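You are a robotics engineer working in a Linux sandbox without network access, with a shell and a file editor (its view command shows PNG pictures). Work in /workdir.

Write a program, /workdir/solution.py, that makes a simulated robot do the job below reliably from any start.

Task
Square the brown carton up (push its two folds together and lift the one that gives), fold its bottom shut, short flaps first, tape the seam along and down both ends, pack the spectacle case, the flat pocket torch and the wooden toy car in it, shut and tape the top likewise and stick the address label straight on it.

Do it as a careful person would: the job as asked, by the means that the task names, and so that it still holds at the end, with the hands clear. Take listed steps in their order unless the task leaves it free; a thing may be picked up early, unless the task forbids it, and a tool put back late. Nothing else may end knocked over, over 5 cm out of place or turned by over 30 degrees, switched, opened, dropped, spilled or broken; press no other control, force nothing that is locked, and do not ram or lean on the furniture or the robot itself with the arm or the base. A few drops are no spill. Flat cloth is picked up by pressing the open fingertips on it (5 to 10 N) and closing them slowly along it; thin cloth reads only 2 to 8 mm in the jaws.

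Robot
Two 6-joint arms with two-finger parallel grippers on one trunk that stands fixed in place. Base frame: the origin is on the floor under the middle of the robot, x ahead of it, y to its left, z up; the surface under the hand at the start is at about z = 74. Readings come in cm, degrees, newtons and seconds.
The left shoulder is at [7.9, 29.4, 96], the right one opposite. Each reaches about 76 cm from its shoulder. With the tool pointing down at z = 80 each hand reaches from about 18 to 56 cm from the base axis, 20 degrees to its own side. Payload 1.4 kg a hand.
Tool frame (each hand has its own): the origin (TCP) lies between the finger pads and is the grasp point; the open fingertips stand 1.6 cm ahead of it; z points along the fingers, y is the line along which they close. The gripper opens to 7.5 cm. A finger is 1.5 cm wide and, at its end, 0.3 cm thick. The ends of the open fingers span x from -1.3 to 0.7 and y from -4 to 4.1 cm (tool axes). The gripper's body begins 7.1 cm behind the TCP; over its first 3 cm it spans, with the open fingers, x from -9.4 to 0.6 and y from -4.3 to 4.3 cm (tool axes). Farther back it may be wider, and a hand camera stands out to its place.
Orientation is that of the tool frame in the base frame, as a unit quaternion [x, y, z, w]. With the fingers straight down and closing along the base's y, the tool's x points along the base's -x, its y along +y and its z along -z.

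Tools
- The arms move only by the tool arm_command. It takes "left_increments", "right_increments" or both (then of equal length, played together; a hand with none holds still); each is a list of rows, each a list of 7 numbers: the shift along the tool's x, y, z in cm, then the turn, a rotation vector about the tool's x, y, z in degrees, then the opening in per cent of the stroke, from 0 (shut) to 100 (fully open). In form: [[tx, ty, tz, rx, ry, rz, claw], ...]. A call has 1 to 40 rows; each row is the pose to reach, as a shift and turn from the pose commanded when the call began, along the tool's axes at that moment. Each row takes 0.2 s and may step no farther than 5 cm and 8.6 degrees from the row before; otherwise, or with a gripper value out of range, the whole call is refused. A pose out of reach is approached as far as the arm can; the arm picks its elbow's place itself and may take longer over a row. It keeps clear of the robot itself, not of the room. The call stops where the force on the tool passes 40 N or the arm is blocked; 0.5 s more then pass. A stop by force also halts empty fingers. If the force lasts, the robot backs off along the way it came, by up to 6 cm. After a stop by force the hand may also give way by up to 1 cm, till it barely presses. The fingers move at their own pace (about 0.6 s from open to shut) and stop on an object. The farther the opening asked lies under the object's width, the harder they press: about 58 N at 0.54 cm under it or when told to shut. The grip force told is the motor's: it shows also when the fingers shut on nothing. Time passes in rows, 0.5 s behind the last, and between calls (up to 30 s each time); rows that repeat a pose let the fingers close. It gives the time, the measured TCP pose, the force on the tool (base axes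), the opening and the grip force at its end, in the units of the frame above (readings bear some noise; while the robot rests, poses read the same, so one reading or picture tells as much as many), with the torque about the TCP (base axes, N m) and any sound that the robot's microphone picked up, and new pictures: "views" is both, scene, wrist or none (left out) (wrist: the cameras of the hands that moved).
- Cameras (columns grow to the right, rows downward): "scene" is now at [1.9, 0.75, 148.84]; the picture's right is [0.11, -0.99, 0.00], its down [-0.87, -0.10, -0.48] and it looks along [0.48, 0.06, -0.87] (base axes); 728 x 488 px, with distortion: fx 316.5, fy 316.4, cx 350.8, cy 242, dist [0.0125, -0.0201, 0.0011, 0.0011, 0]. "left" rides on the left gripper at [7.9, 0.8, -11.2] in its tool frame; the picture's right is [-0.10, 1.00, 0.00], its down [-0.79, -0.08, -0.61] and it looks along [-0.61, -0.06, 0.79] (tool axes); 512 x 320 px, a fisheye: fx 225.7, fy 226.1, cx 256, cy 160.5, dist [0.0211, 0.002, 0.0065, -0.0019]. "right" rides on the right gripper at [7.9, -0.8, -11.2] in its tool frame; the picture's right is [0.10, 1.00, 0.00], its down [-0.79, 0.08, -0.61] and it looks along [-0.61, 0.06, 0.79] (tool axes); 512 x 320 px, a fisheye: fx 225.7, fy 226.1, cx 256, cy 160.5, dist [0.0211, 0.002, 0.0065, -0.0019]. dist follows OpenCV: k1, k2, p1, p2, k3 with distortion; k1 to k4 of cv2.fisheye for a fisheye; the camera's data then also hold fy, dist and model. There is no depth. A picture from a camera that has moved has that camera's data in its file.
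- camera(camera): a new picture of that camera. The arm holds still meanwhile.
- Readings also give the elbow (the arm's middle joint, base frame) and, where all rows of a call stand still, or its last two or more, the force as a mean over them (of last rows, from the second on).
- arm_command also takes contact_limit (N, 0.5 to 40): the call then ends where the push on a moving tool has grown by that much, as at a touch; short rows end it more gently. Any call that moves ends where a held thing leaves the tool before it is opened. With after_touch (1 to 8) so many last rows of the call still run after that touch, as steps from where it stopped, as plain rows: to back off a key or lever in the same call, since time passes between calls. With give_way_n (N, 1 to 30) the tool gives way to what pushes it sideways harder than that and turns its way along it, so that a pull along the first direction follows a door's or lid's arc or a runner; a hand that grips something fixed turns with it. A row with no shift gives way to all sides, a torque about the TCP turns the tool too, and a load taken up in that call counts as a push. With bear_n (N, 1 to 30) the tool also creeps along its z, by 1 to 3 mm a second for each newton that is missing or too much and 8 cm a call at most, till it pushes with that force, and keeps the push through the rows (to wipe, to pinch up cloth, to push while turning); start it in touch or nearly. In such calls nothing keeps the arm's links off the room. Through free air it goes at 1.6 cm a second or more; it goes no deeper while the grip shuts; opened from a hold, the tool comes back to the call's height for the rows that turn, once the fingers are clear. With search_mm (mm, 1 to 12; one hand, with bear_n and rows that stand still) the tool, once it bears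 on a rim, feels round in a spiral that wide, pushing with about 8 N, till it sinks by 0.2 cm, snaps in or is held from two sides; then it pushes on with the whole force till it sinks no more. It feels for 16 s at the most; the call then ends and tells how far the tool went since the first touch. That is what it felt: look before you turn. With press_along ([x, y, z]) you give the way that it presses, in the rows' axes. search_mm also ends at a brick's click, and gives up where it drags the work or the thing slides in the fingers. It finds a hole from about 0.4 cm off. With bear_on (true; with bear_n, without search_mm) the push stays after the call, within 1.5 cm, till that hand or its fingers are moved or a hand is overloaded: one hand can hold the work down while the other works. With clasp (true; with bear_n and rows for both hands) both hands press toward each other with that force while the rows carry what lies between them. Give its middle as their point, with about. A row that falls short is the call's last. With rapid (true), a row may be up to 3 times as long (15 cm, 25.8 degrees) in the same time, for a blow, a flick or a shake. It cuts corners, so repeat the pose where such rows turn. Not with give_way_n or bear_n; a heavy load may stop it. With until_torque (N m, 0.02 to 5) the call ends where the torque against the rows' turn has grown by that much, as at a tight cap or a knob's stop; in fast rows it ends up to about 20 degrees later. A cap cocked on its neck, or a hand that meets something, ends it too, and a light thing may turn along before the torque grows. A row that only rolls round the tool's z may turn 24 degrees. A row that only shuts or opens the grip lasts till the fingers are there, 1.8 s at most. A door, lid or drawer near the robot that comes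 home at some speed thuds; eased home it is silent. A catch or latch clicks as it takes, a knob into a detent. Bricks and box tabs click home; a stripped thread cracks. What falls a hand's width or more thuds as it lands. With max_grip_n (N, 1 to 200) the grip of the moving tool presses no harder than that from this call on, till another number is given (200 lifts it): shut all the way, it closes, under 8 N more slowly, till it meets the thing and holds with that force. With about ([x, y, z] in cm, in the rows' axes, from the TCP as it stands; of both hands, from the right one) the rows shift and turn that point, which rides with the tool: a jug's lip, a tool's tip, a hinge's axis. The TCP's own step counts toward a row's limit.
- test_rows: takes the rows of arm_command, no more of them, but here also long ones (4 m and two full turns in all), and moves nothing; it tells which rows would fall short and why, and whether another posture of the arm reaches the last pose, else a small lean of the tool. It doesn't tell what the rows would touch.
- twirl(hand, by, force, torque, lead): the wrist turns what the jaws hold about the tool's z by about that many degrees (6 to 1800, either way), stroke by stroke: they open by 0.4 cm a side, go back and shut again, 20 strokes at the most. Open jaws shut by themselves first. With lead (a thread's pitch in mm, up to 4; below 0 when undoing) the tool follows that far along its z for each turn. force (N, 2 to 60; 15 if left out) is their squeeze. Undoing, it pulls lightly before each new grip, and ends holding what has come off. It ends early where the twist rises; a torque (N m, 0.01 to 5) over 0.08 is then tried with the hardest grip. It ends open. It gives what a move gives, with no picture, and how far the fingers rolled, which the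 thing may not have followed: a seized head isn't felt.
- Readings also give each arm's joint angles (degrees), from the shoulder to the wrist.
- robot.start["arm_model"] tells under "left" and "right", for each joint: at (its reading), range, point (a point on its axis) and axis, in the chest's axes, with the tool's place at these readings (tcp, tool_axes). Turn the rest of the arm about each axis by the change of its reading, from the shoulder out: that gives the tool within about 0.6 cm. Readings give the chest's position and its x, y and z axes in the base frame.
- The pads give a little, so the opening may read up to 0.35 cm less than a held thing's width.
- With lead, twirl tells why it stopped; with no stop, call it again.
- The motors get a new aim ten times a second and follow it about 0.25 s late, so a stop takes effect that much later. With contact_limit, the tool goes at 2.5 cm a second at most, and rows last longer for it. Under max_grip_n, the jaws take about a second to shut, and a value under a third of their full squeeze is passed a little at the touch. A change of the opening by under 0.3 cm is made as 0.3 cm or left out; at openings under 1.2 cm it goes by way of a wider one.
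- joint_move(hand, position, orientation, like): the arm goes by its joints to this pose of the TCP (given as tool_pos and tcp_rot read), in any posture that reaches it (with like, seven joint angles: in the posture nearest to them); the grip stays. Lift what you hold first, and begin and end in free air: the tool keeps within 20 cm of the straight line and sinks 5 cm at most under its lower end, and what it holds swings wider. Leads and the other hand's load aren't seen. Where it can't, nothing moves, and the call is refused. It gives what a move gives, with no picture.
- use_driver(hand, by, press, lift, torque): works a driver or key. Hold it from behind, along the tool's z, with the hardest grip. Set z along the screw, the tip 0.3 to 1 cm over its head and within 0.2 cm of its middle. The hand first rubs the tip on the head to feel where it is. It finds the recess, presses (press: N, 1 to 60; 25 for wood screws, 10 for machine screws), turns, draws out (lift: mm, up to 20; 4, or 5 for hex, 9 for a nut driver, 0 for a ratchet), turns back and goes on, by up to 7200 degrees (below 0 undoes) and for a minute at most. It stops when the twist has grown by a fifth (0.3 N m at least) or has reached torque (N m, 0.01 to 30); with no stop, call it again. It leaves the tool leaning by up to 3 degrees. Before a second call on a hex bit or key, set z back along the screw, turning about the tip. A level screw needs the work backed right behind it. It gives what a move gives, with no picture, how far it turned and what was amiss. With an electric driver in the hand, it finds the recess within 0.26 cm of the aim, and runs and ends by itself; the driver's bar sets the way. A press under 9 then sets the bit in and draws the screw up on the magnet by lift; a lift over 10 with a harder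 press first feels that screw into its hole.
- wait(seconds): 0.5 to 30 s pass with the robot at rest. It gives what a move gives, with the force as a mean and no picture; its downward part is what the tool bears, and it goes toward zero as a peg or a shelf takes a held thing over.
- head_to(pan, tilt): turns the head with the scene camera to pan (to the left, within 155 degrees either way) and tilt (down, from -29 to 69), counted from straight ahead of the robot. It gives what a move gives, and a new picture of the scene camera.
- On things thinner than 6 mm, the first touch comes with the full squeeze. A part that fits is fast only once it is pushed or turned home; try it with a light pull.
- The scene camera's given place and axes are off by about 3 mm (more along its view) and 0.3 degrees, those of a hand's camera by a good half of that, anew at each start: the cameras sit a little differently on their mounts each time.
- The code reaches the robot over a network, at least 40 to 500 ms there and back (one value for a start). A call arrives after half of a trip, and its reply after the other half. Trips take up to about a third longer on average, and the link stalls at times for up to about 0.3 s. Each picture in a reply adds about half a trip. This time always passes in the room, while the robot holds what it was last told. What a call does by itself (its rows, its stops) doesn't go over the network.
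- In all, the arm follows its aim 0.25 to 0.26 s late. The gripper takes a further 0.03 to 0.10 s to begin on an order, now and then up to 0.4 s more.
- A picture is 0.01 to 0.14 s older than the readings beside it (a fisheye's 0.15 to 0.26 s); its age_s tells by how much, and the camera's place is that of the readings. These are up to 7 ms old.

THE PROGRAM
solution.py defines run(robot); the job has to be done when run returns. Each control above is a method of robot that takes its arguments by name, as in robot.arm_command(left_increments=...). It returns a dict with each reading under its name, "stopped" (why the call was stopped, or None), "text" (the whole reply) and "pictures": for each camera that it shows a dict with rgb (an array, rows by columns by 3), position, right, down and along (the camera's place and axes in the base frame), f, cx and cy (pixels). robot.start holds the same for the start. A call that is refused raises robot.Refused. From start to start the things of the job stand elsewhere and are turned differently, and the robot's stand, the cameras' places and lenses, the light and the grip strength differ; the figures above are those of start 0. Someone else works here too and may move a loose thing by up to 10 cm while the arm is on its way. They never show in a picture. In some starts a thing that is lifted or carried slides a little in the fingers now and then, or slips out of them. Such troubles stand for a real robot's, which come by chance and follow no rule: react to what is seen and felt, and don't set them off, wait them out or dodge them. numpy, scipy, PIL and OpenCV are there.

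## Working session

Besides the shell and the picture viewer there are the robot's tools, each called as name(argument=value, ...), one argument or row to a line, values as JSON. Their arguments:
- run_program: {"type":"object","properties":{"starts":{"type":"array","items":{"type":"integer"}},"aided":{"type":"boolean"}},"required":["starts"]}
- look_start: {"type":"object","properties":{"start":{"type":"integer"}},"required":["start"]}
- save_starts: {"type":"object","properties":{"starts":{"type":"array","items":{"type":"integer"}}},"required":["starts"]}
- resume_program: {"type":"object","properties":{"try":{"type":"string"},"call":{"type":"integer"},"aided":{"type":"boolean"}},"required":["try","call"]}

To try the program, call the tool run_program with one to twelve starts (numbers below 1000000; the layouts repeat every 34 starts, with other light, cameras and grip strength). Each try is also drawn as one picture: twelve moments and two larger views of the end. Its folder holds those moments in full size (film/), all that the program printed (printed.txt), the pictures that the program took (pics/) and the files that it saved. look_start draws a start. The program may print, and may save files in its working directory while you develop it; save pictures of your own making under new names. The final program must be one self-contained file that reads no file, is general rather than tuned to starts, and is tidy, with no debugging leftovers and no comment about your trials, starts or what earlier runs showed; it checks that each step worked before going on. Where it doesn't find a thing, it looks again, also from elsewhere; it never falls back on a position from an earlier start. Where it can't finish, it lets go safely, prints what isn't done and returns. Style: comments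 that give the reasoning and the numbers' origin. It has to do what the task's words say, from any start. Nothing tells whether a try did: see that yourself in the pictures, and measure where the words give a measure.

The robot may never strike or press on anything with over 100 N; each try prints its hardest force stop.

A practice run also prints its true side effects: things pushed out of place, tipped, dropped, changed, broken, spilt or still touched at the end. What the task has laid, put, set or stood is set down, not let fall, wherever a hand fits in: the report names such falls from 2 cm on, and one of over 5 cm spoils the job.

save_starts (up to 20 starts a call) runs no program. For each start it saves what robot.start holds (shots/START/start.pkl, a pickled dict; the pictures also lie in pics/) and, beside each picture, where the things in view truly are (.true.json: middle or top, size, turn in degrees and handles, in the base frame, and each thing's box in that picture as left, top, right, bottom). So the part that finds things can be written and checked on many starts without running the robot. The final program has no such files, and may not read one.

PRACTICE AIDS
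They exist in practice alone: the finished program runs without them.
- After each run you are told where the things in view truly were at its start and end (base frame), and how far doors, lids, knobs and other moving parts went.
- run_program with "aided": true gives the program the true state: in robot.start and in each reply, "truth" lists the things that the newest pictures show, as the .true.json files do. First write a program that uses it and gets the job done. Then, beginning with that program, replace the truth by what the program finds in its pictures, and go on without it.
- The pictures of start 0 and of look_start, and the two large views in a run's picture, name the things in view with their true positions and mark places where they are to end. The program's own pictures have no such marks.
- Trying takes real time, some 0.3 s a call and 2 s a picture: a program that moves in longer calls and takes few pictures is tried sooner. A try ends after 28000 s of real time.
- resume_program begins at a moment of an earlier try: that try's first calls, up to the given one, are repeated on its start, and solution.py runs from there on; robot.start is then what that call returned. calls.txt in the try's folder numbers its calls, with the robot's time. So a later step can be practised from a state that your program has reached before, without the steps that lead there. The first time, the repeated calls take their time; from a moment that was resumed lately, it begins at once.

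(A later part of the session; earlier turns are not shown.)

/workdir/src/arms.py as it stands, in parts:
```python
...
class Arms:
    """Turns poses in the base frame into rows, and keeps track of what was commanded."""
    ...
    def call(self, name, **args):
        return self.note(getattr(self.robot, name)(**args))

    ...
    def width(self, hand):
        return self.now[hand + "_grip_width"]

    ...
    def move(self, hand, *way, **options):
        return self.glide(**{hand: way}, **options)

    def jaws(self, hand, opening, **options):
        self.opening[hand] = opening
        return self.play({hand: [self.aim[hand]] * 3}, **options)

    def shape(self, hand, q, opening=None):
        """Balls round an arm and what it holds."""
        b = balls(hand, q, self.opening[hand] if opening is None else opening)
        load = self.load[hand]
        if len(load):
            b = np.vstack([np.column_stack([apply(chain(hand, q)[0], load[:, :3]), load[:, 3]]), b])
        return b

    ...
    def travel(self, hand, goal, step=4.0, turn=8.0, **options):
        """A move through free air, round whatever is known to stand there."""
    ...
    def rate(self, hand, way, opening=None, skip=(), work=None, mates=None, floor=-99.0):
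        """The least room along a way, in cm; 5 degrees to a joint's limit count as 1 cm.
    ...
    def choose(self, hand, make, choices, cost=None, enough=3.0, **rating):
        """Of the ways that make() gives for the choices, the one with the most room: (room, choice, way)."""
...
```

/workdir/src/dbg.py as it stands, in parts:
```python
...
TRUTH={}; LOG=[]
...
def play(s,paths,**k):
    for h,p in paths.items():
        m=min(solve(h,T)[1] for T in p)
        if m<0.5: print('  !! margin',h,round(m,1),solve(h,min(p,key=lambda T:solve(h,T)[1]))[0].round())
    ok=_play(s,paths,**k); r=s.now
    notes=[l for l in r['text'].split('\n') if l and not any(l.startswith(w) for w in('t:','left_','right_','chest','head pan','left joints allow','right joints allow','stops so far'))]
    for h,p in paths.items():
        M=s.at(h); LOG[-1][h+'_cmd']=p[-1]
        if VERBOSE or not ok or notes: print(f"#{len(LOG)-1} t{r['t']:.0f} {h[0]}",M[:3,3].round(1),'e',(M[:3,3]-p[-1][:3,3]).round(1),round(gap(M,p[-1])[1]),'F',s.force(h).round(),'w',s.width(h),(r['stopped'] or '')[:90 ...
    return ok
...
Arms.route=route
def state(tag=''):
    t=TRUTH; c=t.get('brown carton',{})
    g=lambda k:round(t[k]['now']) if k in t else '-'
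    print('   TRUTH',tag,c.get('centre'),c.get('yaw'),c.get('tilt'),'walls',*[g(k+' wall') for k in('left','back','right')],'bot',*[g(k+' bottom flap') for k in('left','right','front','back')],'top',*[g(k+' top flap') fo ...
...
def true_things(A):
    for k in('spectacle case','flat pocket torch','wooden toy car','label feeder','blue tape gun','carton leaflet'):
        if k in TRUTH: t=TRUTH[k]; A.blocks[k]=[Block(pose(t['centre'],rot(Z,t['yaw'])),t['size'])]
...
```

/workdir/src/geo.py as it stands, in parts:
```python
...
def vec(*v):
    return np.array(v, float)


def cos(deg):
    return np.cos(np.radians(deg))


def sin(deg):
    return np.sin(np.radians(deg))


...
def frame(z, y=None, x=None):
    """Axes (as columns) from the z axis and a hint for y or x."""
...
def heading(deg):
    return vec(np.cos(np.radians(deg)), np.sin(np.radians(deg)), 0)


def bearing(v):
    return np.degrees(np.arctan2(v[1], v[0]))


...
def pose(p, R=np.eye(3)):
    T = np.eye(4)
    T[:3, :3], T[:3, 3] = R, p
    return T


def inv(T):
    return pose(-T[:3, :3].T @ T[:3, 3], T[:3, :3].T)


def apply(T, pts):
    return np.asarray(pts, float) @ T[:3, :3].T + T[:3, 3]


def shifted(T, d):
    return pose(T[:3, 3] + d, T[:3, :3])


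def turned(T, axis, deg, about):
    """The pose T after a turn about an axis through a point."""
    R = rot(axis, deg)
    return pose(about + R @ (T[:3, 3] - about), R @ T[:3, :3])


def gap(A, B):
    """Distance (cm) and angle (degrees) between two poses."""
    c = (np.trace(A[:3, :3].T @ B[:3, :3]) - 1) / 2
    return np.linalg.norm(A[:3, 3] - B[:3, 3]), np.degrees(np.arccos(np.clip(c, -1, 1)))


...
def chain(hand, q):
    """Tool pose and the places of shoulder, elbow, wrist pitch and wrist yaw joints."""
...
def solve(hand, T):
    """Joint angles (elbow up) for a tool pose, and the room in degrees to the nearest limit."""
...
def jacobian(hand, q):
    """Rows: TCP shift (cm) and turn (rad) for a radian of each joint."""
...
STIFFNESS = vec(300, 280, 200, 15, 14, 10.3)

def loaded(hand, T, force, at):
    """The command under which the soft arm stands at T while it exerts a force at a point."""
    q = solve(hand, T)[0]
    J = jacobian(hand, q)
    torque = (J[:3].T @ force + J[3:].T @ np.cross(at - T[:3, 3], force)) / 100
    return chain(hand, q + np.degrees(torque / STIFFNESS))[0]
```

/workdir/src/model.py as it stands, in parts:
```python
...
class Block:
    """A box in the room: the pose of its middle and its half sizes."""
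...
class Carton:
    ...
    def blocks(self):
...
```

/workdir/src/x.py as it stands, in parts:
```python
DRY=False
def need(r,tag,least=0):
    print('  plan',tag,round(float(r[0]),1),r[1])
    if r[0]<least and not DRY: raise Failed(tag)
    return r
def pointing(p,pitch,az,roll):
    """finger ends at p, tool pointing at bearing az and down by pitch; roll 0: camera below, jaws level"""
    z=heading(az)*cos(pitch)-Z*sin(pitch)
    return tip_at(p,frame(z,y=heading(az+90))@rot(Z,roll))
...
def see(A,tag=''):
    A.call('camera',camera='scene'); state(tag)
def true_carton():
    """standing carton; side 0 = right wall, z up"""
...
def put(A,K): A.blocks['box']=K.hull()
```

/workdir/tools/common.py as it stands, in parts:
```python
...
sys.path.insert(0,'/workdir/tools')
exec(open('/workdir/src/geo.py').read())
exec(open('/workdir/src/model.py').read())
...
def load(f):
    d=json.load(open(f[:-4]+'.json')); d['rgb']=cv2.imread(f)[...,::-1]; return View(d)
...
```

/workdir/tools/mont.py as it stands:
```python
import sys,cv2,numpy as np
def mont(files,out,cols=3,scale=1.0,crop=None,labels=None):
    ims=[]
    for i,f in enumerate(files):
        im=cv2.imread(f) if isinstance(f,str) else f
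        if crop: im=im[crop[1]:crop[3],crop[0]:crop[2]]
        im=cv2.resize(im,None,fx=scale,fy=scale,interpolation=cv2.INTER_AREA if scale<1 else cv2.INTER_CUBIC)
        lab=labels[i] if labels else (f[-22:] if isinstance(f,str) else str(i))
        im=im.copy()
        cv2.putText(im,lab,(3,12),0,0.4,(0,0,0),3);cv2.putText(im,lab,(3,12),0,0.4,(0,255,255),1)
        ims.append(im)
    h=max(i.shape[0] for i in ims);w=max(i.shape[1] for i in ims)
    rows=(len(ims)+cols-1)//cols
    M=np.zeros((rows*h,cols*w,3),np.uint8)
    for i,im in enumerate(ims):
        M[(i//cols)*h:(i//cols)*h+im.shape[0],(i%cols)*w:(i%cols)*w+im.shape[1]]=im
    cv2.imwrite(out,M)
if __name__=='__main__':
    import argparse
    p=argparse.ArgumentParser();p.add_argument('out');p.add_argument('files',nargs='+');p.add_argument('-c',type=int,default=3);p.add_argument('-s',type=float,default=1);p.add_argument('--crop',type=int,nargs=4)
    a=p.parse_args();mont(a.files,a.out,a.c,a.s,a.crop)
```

```bash
cd /workdir
ls runs/013_start3/pics runs/014_start3/pics | grep png | tr '\n' ' '; cat tools/both.py | head -60
```

```text
000_left.png 000_right.png 000_scene.png 001_scene.png 002_right.png 002_scene.png 004_right.png 005_right.png 005_scene.png 006_right.png 006_scene.png 010_scene.png 011_right.png 011_scene.png 012_scene.png 013_scene.png 014_left.png 015_scene.png 016_scene.png 017_scene.png 018_scene.png 019_left.png 020_scene.png 021_scene.png 022_scene.png 023_scene.png 024_scene.png 025_scene.png 026_scene.png 027_scene.png 028_left.png 013_scene.png 016_right.png 016_scene.png 021_left.png 025_left.png 031_left.png 035_left.png 040_left.png 043_left.png 048_left.png 052_left.png from gunreach import *
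GUN=np.array([[0,0,w,1.3] for w in(-1.7,1.7)]+[[-5,2,w,2] for w in(-1,1)]+[[-10.45+3*cs(a),5.75+3*sn(a),0,2.9] for a in range(0,360,60)]+[[u,3.2,0,2] for u in(-18,-21,-24,-28)])
def ev(gh,c,hd,beta,flip,top,lend,l0=-8,v=False):
    oh='left' if gh=='right' else 'right'
    t=heading(hd); w=np.cross(Z,t); H=grip(beta,-19.5,flip); m=99; S=[]
    for s,dz,l in((-12.6,-5,l0),(-12.6,1.2,l0),(-4,1.2,l0-7),(4,1.2,(l0+lend)/2),(12.6,1.2,lend),(12.6,-5,lend),(12.6,-5,lend+20)):
        G=gun_pose(vec(*c,top+dz)+s*t,-Z,t,l); q,mm=solve(gh,G@H); b=balls(gh,q,2.2); m=min(m,mm,4*own_room(gh,b))
        S.append(np.vstack([b,np.column_stack([apply(G,GUN[:,:3]),GUN[:,3]])]))
    if m<0: return m,-99,None
    S=np.vstack(S[2:]); best=(-99,None)
    for s,tl,az,ro in itertools.product((-6,0,6),(35,50,65),range(-60,61,20),range(0,360,45)):
        o=rot(Z,az)@-w*sn(tl)+Z*cs(tl); T=tip(vec(*c,top)+s*t-6*w,frame(-o,x=Z)@rot(Z,ro))
        q,mm=solve(oh,T)
        if mm<best[0]: continue
        b=balls(oh,q,0); sc=min(mm,4*apart(b[14:],S),4*own_room(oh,b),10*((b[:,2]-b[:,3])[[2,3,4,5,6,*range(14,27)]].min()-top)+5)
        if sc>best[0]: best=(round(sc),(s,tl,az,ro))
    return round(m),*best
if __name__=='__main__':
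  for gh,hds,flip in(('right',(125,135,145,155),-1),('left',(15,30,45,60),-1)):
   for lend in(-50,):
    for c in [(40,-12),(46,-10),(52,-12),(40,-22),(46,-22)]:
        res=[]
        for hd,beta in itertools.product(hds,(10,25)):
            a=ev(gh,c,hd,beta,flip,92.3,lend); b=ev(gh,c,hd,beta,flip,84.5,lend) if a[1]>-50 else a
            res.append((round(min(a[0],a[1],b[0],b[1])),hd,beta,a,b))
        res.sort(key=lambda r:-r[0]); print(gh,lend,c,res[0])
```

```bash
cd /workdir; ./py tools/mont.py view/m.png runs/013_start3/pics/002_right.png runs/013_start3/pics/004_right.png runs/014_start3/pics/021_left.png runs/014_start3/pics/040_left.png -c 2 -s 1.3
```

```text
(no output)
```

View /workdir/view/m.png

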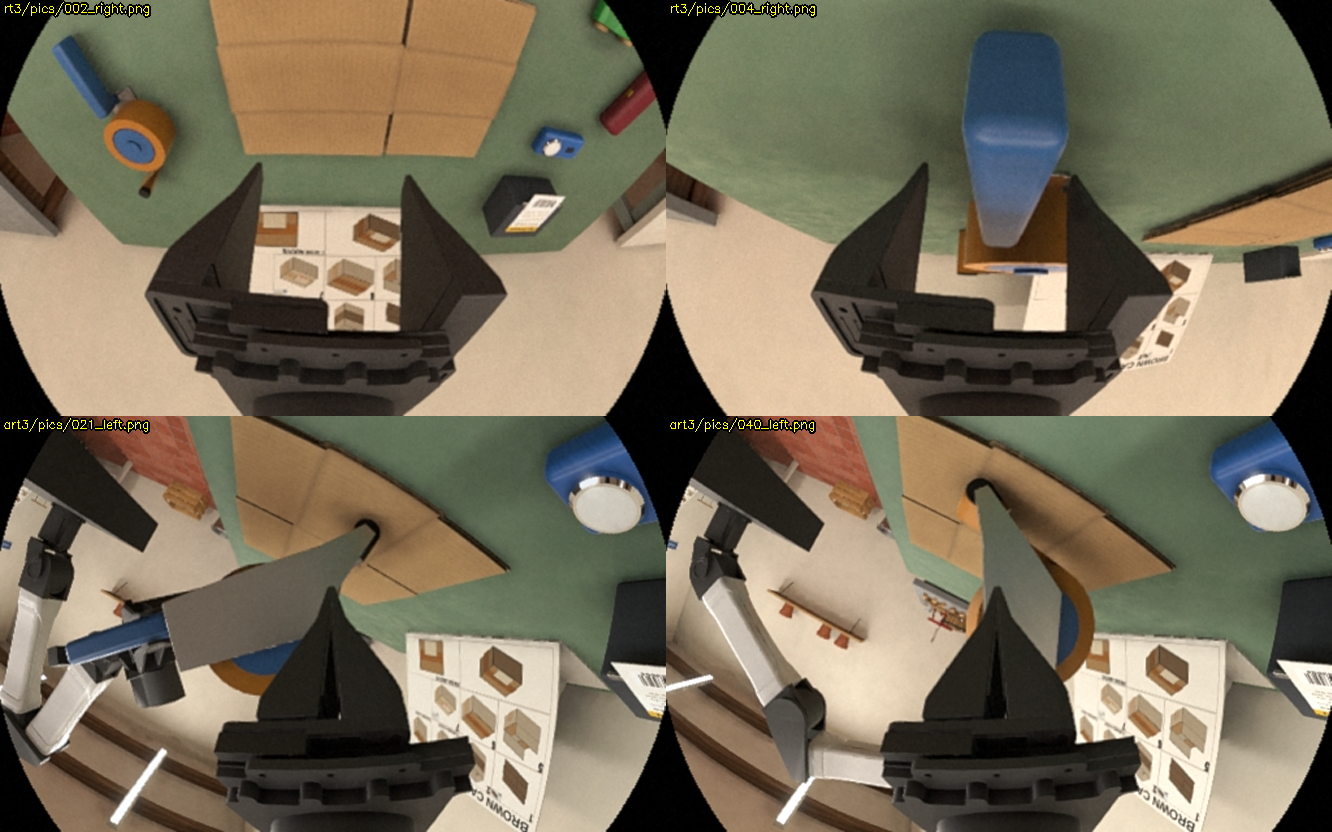

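```bash
cd /workdir; python3 - <<'E'
g=open('src/geo.py').read()
a=g.index('def loaded(')
g=g[:a]+'''def loaded(hand, T, *pushes):
    """The command under which the soft arm stands at T while it exerts each (force, point)."""
    q = solve(hand, T)[0]
    J = jacobian(hand, q)
    torque = sum(J[:3].T @ force + J[3:].T @ np.cross(at - T[:3, 3], force) for force, at in pushes) / 100
    return chain(hand, q + np.degrees(torque / STIFFNESS))[0]
'''
open('src/geo.py','w').write(g)
E
cat >> src/x.py <<'E'
GUN=np.array([[-5,2,w,2] for w in(-1,1)]+[[-10.45+2.6*cos(a),5.75+2.6*sin(a),0,2.8] for a in range(0,360,60)]+[[u,3.2,0,1.8] for u in(-18,-21,-24,-28)])
GUN_MID=vec(-13,4.5,0)
def gun_pose(p,t,lean):
    u=-Z*cos(lean)+t*sin(lean); v=-Z*sin(lean)-t*cos(lean)
    return pose(p,np.column_stack([u,v,np.cross(u,v)]))
def gun_true():
    g=TRUTH['blue tape gun']; u=heading(g['yaw']); v=np.cross(Z,u)
    return pose(vec(*g['centre'])+14.15*u-5*v,np.column_stack([u,v,Z]))
def gun_grip(beta,u,flip): return pose([u,3.2,-.3],frame(vec(sin(beta),0,-cos(beta)),y=flip*Y))
def gun_blocks(G): return [Block(G@pose([-8,5,0]),(18,12.5,5.8)),Block(G@pose([-23,3.2,0]),(13,2.4,3.4))]
E
cat src/x.py - > src/e17.py <<'E'
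def main(robot):
    A=Arms(robot); A.opening={'left':3,'right':7.5}; h='right'
    see(A); K=true_carton(); put(A,K)
    top=K.middle+5.4*Z-7*K.seam
    P=pointing(top,35,bearing(K.seam),0); A.move('left',loaded('left',P,(-8*Z,top)),hold=3); A.move('left',loaded('left',P,(-20*Z,top)),hold=1,views='scene'); state('held')
    A.call('head_to',pan=-35,tilt=55); true_things(A); G=gun_true(); A.blocks['blue tape gun']=gun_blocks(G)
    mid=apply(G,[-20,3.2,0])
    def spot(a,dx,dy): return shifted(turned(G,Z,a,mid),vec(dx,dy,0))
    def pick(G,H): return [G@H@pose([0,0,-7]),G@H,shifted(G@H,4*Z)]
    r=need(A.choose(h,lambda a,dx,dy,b:pick(spot(a,dx,dy),gun_grip(b,-19.5,-1)),[range(0,91,15),(0,5,10),(0,5),(10,20)],cost=lambda a,x,y,b:a*.01+x*.02+y*.02+abs(b-20)*.03,skip=['blue tape gun'],work=None),'flipped')
    a,dx,dy,beta=r[1]; G2=spot(a,dx,dy); H=gun_grip(beta,-19.5,-1)
    W=need(A.choose(h,lambda b:pick(G,gun_grip(b,-20,1))[:2]+pick(G2,gun_grip(b,-20,1))[1::-1],[(10,20,30)],skip=['blue tape gun']),'turn')[2]
    A.travel(h,W[0]); A.move(h,W[1],step=1.5); A.jaws(h,0); A.move(h,shifted(W[1],.5*Z),shifted(W[2],.5*Z),W[2],step=1.5,turn=5); A.jaws(h,7.5); A.move(h,W[3],views='scene')
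    G=gun_true() if not DRY else G2; print('gun',gap(G,G2)); A.blocks['blue tape gun']=gun_blocks(G)
    W=pick(G,H); A.travel(h,W[0]); A.move(h,W[1],step=1.5); A.jaws(h,0); A.move(h,shifted(W[1],12*Z),views='scene'); print(TRUTH['blue tape gun'],A.width(h))
    del A.blocks['blue tape gun']; A.load[h]=np.column_stack([apply(inv(H),GUN[:,:3]),GUN[:,3]])
    t=-K.seam; o=K.middle+5.4*Z
    def at(s,z,lean,F=0*Z):
        G=gun_pose(o+s*t+z*Z,t,lean); return loaded(h,G@H,(F,G[:3,3]),(4.5*Z,apply(G,GUN_MID)))
    run=[at(-17,-5,-8),at(-12.55,-5,-8),at(-12.55,1.2,-8),at(-3,1.2,-8)]
    print('rate',A.rate(h,run,skip=['box'],mates=[A.shape('left',solve('left',A.at('left'))[0])]*4))
    A.travel(h,run[0],step=2.5,turn=5); A.call('head_to',pan=-10,tilt=45); print(TRUTH['blue tape gun'],apply(A.at(h)@inv(H),[-14.15,5,0]))
E
./build e17; ./py tools/dry.py 029 | grep -v '^\['
```

```text
  plan flipped 2.9 (15, 0, 0, 20)
  plan turn 3.0 (10,)
gun (np.float64(0.0), np.float64(0.0))
{'name': 'blue tape gun', 'centre': [40.4, -56.6, 76.9], 'size': [30.7, 12.5, 5.8], 'yaw': 10.0, 'tilt': 0, 'foot_top_z': [74.0, 79.8], 'handles': [[31.5, -59.9, 76.9]]} 0.0
rate 5.46715520474824
{'name': 'blue tape gun', 'centre': [40.4, -56.6, 76.9], 'size': [30.7, 12.5, 5.8], 'yaw': 10.0, 'tilt': 0, 'foot_top_z': [74.0, 79.8], 'handles': [[31.5, -59.9, 76.9]]} [ 39.95 -23.07 103.35]
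```

resume_program(
  try="029_start0",
  call=117,
  aided=true,
)

```text
start 0: the program ran to its end; ended at 286 s after 4 calls; force stops 1, the hardest at 47 N; side effects: lost carton back bottom is still touched; lost carton front bottom is still touched; picture: runs/030_start0/film.png
truly, at the start (base frame, cm): brown carton middle [37.0, -12.0, 74.2], turned -90.0 degrees; spectacle case middle [32.8, 26.2, 75.7], turned -44.0 degrees; brown carton inside top [32.5, -12.0, 82.3], turned -90.0 degrees; flat pocket torch middle [51.1, 25.9, 75.5], turned 157.0 degrees; wooden toy car middle [27.4, 6.9, 75.9], turned -165.0 degrees; address label middle [56.5, 13.0, 81.5], turned -90.0 degrees; brown carton left bottom flap middle [28.3, -9.0, 74.8], turned to 0.0 degrees (shut 90.0, open 0.0); brown carton front bottom flap middle [27.9, -12.0, 74.2], turned to 0.0 degrees (shut 90.0, open 0.0); brown carton left wall middle [37.0, -9.0, 74.8], turned to 2.0 degrees (shut 90.0, open 0.0); brown carton back bottom flap middle [27.9, -28.0, 75.1], turned to 0.0 degrees (shut 90.0, open 0.0); label feeder middle [59.1, 13.0, 77.7], turned -90.0 degrees; brown carton left top flap middle [45.7, -9.0, 74.8], turned to 0.0 degrees (shut 90.0, open 0.0); brown carton back wall middle [37.0, -28.0, 75.1], turned to 178.0 degrees (shut 90.0, open 0.0); brown carton front top flap middle [46.1, -12.0, 74.2], turned to 0.0 degrees (shut 90.0, open 0.0); brown carton back top flap middle [46.1, -28.0, 75.1], turned to 0.0 degrees (shut 90.0, open 0.0)
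truly, at the end (base frame, cm): brown carton middle [36.4, -1.5, 87.1], turned -104.0 degrees; spectacle case middle [32.8, 26.2, 75.7], turned -44.0 degrees; brown carton inside top [44.3, -3.5, 91.6], turned -104.0 degrees; flat pocket torch middle [51.1, 25.9, 75.5], turned 157.0 degrees; wooden toy car middle [27.4, 6.9, 75.9], turned -165.0 degrees; address label middle [56.5, 13.0, 81.5], turned -90.0 degrees; brown carton left bottom flap middle [45.9, 3.3, 91.4], turned to 96.0 degrees (shut 90.0, open 0.0); brown carton front bottom flap middle [40.3, -2.5, 92.2], turned to 90.5 degrees (shut 90.0, open 0.0); brown carton left wall middle [47.0, 7.2, 87.1], turned to 88.7 degrees (shut 90.0, open 0.0); brown carton back bottom flap middle [48.2, -4.8, 92.3], turned to 89.3 degrees (shut 90.0, open 0.0); brown carton back wall middle [52.2, -5.8, 87.1], turned to 91.3 degrees (shut 90.0, open 0.0); brown carton right bottom flap middle [42.6, -10.7, 90.9], turned to 102.4 degrees (shut 90.0, open 0.0); brown carton left top flap middle [47.0, 7.3, 78.4], turned to -1.1 degrees (shut 90.0, open 0.0); brown carton front top flap middle [36.6, -1.6, 78.0], turned to 2.8 degrees (shut 90.0, open 0.0); brown carton right wall middle [41.6, -14.5, 87.1], turned to 88.7 degrees (shut 90.0, open 0.0); brown carton back top flap middle [52.2, -5.8, 78.0], turned to -0.4 degrees (shut 90.0, open 0.0)
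truly, parts that move: brown carton left bottom flap turns from 90 (shut) to 0 (open) degrees: 0 at the start, 0 to 114.6 on the way, 96 at the end; brown carton front bottom flap turns from 90 (shut) to 0 (open) degrees: 0 at the start, -1.5 to 91.3 on the way, 90.5 at the end; brown carton left wall turns from 90 (shut) to 0 (open) degrees: 2 at the start, 2 to 90.6 on the way, 88.7 at the end; brown carton back bottom flap turns from 90 (shut) to 0 (open) degrees: 0 at the start, -18.3 to 90.3 on the way, 89.3 at the end; brown carton left top flap turns from 90 (shut) to 0 (open) degrees: 0 at the start, -1.2 to 0 on the way, -1.1 at the end; brown carton back wall turns from 90 (shut) to 0 (open) degrees: 178 at the start, 89.4 to 178 on the way, 91.3 at the end; brown carton front top flap turns from 90 (shut) to 0 (open) degrees: 0 at the start, 0 to 3.6 on the way, 2.8 at the end; brown carton back top flap turns from 90 (shut) to 0 (open) degrees: 0 at the start, -1.2 to 12.6 on the way, -0.4 at the end
```

```bash
cd /workdir; ./show 200 50; tail -1 $(./last)/calls.txt; ./py tools/mont.py view/m.png $(ls $(./last)/pics/*scene.png | tail -2) -c 2 -s .9
```

```text
   TRUTH  [36.3, -1.5, 87.1] -104.0 90 walls 88 92 88 bot 96 102 90 84 top -1 - 4 -1
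#3 t284 l [45.6  3.4 94.5] e [-0.3 -4.   5.2] 17 F [-1. -0.  8.] w 3.04 stopped in row 3 (left hand): the force on the tool passed its limit at 47 N (the readings stopped in row 3 (left hand): the for
   TRUTH held [36.4, -1.5, 87.1] -104.0 90 walls 89 91 89 bot 98 103 88 87 top -1 - 3 0
Traceback (most recent call last):
  File "solution.py", line 624, in run
    try: main(robot)
         ~~~~^^^^^^^
  File "solution.py", line 666, in main
    A.call('head_to',pan=-35,tilt=55); true_things(A); G=gun_true(); A.blocks['blue tape gun']=gun_blocks(G)
                                                         ~~~~~~~~^^
  File "solution.py", line 657, in gun_true
    g=TRUTH['blue tape gun']; u=heading(g['yaw']); v=np.cross(Z,u)
      ~~~~~^^^^^^^^^^^^^^^^^
KeyError: 'blue tape gun'
121 285.5 s head_to
```

View /workdir/view/m.png

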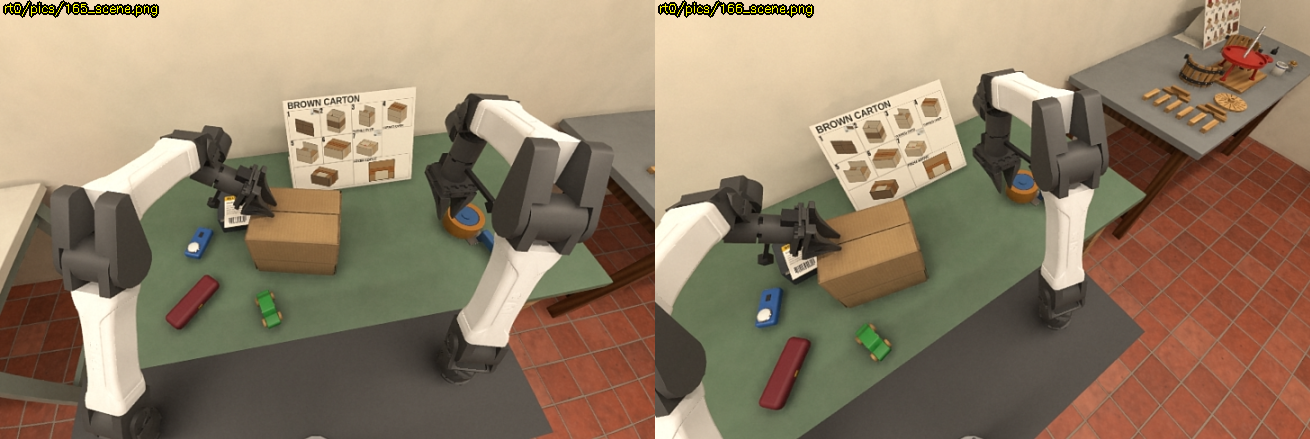

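```bash
cd /workdir; cat > build <<'E'
#!/bin/bash
# ./build e9 [RUN CALL] -> dev solution (with the commanded state of that moment)
cd /workdir; (cat src/geo.py src/model.py src/arms.py $(ls src/steps*.py 2>/dev/null) src/dbg.py src/$1.py; [ -n "$2" ] && python3 tools/resume.py $2 $3) > solution.py; python3 -m py_compile solution.py
E
cat > tools/resume.py <<'E'
import sys,pickle,glob,base64,zlib
d=glob.glob(f'/workdir/runs/{sys.argv[1]}*')[0]; L=pickle.load(open(d+'/log.pkl','rb'))
n=int([l for l in open(d+'/calls.txt') if l[0].isdigit()][-1].split()[0]); c=int(sys.argv[2]) if len(sys.argv)>2 else n
L=L[:len(L)-(n-c)]; R={'aim':{},'truth':{},'keep':None}
for l in L:
    for h in('left','right'):
        if h+'_cmd' in l: R['aim'][h]=l[h+'_cmd']
    R['aim'].update(l.get('aims',{}))
    R['keep']=l.get('keep',R['keep']); R['opening']=l.get('opening',R.get('opening'))
    R['truth'].update(l.get('known',{}))
    for t in l.get('truth') or []: R['truth'][t['name'].replace('brown carton ','')]=t
print("RESUME=%r"%base64.b64encode(zlib.compress(pickle.dumps(R))))
print(f'resume {d.split("/")[-1]} {c} logidx {len(L)-1}',file=sys.stderr)
E
python3 - <<'E'
d=open('/workdir/src/dbg.py').read()
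d=d.replace("def state(tag=''):","""RESUME=None; KEEP={}
_init=Arms.__init__
def init(s,robot):
    R=None
    if RESUME:
        import base64,zlib
        R=pickle.loads(zlib.decompress(base64.b64decode(RESUME))); TRUTH.update(R['truth'])
        if R['keep']: KEEP.update(pickle.loads(R['keep']))
    _init(s,robot)
    if R: s.aim.update(R['aim']); s.opening.update(R['opening'] or {})
    LOG[-1].update(aims=dict(s.aim),opening=dict(s.opening),known=dict(TRUTH),keep=pickle.dumps(KEEP))
Arms.__init__=init
def state(tag=''):""")
d=d.replace("    notes=[l for","    LOG[-1].update(aims=dict(s.aim),opening=dict(s.opening),keep=pickle.dumps(KEEP))\n    notes=[l for")
open('/workdir/src/dbg.py','w').write(d)
s=open('/workdir/src/e17.py').read()
s=s.replace("loaded('left',P,(-20*Z,top))","loaded('left',P,(-14*Z,top))").replace("A.call('head_to',pan=-35,tilt=55); true_things(A)","TRUTH.setdefault('blue tape gun',dict(centre=[40.4,-56.6,76.9],yaw=10,size=[30.7,12.5,5.8])); true_things(A)")
s=s.replace("    t=-K.seam;","    KEEP.update(H=H,KT=K.T)\n    t=-K.seam;")
s=s.replace("A.move(h,W[3],views='scene')\n    G=gun_true() if not DRY else G2;","A.move(h,W[3],views='both')\n    G=gun_true() if not DRY else G2;").replace("shifted(W[1],12*Z),views='scene'","shifted(W[1],12*Z),views='both'")
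open('/workdir/src/e17.py','w').write(s)
E
./build e17 029 117; ./py tools/dry.py 029 | grep -v '^\[' | cut -c1-100
```

```text
  plan flipped 2.9 (15, 0, 0, 20)
  plan turn 3.0 (10,)
gun (np.float64(0.0), np.float64(0.0))
{'name': 'blue tape gun', 'centre': [40.4, -56.6, 76.9], 'size': [30.7, 12.5, 5.8], 'yaw': 10.0, 'ti
rate 5.46715520474824
{'name': 'blue tape gun', 'centre': [40.4, -56.6, 76.9], 'size': [30.7, 12.5, 5.8], 'yaw': 10.0, 'tiresume 029_start0 117 logidx 28
```

resume_program(
  try="029_start0",
  call=117,
  aided=true,
)

```text
start 0: the program ran to its end; ended at 314 s after 15 calls; force stops 0; side effects: lost carton back bottom is still touched; lost carton front bottom is still touched; lost gun is still touched; picture: runs/031_start0/film.png
truly, at the start (base frame, cm): brown carton middle [37.0, -12.0, 74.2], turned -90.0 degrees; spectacle case middle [32.8, 26.2, 75.7], turned -44.0 degrees; brown carton inside top [32.5, -12.0, 82.3], turned -90.0 degrees; flat pocket torch middle [51.1, 25.9, 75.5], turned 157.0 degrees; wooden toy car middle [27.4, 6.9, 75.9], turned -165.0 degrees; address label middle [56.5, 13.0, 81.5], turned -90.0 degrees; brown carton left bottom flap middle [28.3, -9.0, 74.8], turned to 0.0 degrees (shut 90.0, open 0.0); brown carton front bottom flap middle [27.9, -12.0, 74.2], turned to 0.0 degrees (shut 90.0, open 0.0); brown carton left wall middle [37.0, -9.0, 74.8], turned to 2.0 degrees (shut 90.0, open 0.0); brown carton back bottom flap middle [27.9, -28.0, 75.1], turned to 0.0 degrees (shut 90.0, open 0.0); label feeder middle [59.1, 13.0, 77.7], turned -90.0 degrees; brown carton left top flap middle [45.7, -9.0, 74.8], turned to 0.0 degrees (shut 90.0, open 0.0); brown carton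 back wall middle [37.0, -28.0, 75.1], turned to 178.0 degrees (shut 90.0, open 0.0); brown carton front top flap middle [46.1, -12.0, 74.2], turned to 0.0 degrees (shut 90.0, open 0.0); brown carton back top flap middle [46.1, -28.0, 75.1], turned to 0.0 degrees (shut 90.0, open 0.0)
truly, at the end (base frame, cm): brown carton middle [36.3, -1.5, 87.1], turned -104.0 degrees; spectacle case middle [32.8, 26.2, 75.7], turned -44.0 degrees; brown carton inside top [44.3, -3.4, 91.6], turned -104.0 degrees; flat pocket torch middle [51.1, 25.9, 75.5], turned 157.0 degrees; wooden toy car middle [27.4, 6.9, 75.9], turned -165.0 degrees; address label middle [56.5, 13.0, 81.5], turned -90.0 degrees; brown carton left bottom flap middle [45.8, 3.3, 91.4], turned to 96.3 degrees (shut 90.0, open 0.0); blue tape gun middle [39.6, -23.2, 102.0], turned -130.0 degrees; brown carton left wall middle [46.9, 7.2, 87.1], turned to 88.5 degrees (shut 90.0, open 0.0); brown carton front bottom flap middle [40.3, -2.5, 92.2], turned to 90.6 degrees (shut 90.0, open 0.0); brown carton back bottom flap middle [48.2, -4.8, 92.3], turned to 89.4 degrees (shut 90.0, open 0.0); brown carton back wall middle [52.1, -5.8, 87.1], turned to 91.5 degrees (shut 90.0, open 0.0); brown carton right bottom flap middle [42.6, -10.7, 91.0], turned to 102.3 degrees (shut 90.0, open 0.0); brown carton left top flap middle [46.9, 7.3, 78.4], turned to -1.1 degrees (shut 90.0, open 0.0); brown carton front top flap middle [36.6, -1.6, 78.0], turned to 3.3 degrees (shut 90.0, open 0.0); brown carton back top flap middle [52.2, -5.8, 78.0], turned to -0.9 degrees (shut 90.0, open 0.0)
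truly, parts that move: brown carton left bottom flap turns from 90 (shut) to 0 (open) degrees: 0 at the start, 0 to 96.3 on the way, 96.3 at the end; brown carton front bottom flap turns from 90 (shut) to 0 (open) degrees: 0 at the start, 0 to 90.6 on the way, 90.6 at the end; brown carton left wall turns from 90 (shut) to 0 (open) degrees: 2 at the start, 2 to 88.5 on the way, 88.5 at the end; brown carton back bottom flap turns from 90 (shut) to 0 (open) degrees: 0 at the start, 0 to 89.4 on the way, 89.4 at the end; brown carton left top flap turns from 90 (shut) to 0 (open) degrees: 0 at the start, -1.1 to 0 on the way, -1.1 at the end; brown carton back wall turns from 90 (shut) to 0 (open) degrees: 178 at the start, 91.5 to 178 on the way, 91.5 at the end; brown carton front top flap turns from 90 (shut) to 0 (open) degrees: 0 at the start, 0 to 3.6 on the way, 3.3 at the end; brown carton back top flap turns from 90 (shut) to 0 (open) degrees: 0 at the start, -1.2 to 0 on the way, -0.9 at the end
```

```bash
cd /workdir; ./show 200 50; tail -1 $(./last)/calls.txt; ./py tools/mont.py view/m.png $(ls $(./last)/pics/*scene.png | tail -1) -c 1 -s 1.2
```

```text
   TRUTH  [36.3, -1.5, 87.1] -104.0 90 walls 88 92 88 bot 96 102 90 84 top -1 - 4 -1
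   TRUTH held [36.3, -1.5, 87.1] -104.0 90 walls 88 92 88 bot 96 102 91 89 top -1 - 3 -1
  plan flipped 2.9 (15, 0, 0, 20)
  plan turn 3.0 (10,)
gun (np.float64(0.40524360998524966), np.float64(4.000000000000042))
{'name': 'blue tape gun', 'centre': [38.9, -53.7, 87.6], 'size': [30.7, 12.5, 5.8], 'yaw': 19.0, 'tilt': 6, 'foot_top_z': [83.4, 91.8], 'handles': [[30.5, -58.3, 87.9]]} 2.2
rate 5.46715520474824
{'name': 'blue tape gun', 'centre': [39.6, -23.2, 102.0], 'size': [30.7, 12.5, 5.8], 'yaw': -130.0, 'tilt': 86, 'foot_top_z': [85.8, 118.3], 'handles': [[41.0, -20.4, 111.0]]} [ 39.46 -22.85 102.39]
132 313.7 s head_to
```

View /workdir/view/m.png

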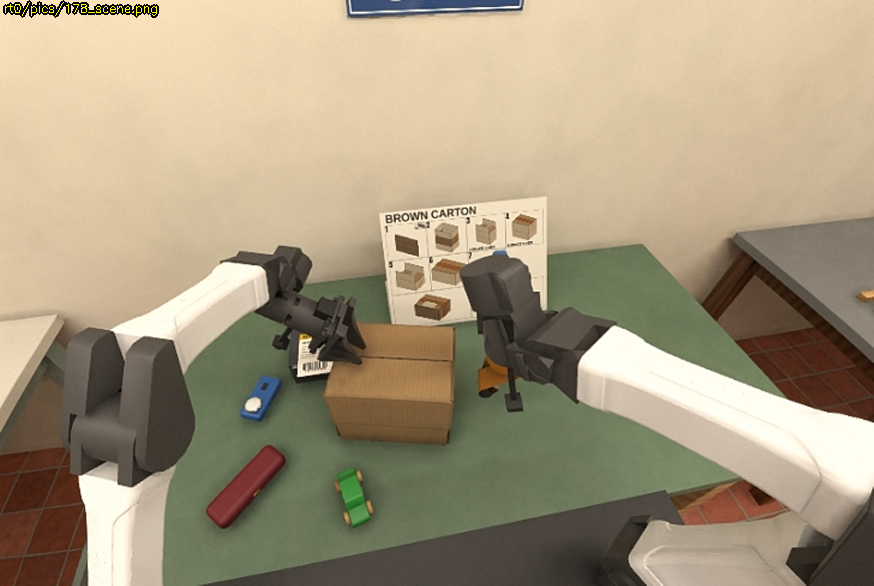

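```bash
cd /workdir; ls; ls src tools
```

```text
__pycache__
build
last
pics
py
runs
shots
show
solution.py
src
start0
tools
view
src:
arms.py
base0.py
dbg.py
dev.py
e1.py
e10.py
e11.py
e12.py
e13.py
e14.py
e15.py
e16.py
e17.py
e2.py
e3.py
e4.py
e5.py
e6.py
e7.py
e8.py
e9.py
geo.py
model.py
x.py

tools:
both.py
common.py
dry.py
gunreach.py
lag.py
mont.py
resume.py
standreach.py
summ.py
turnreach.py
```

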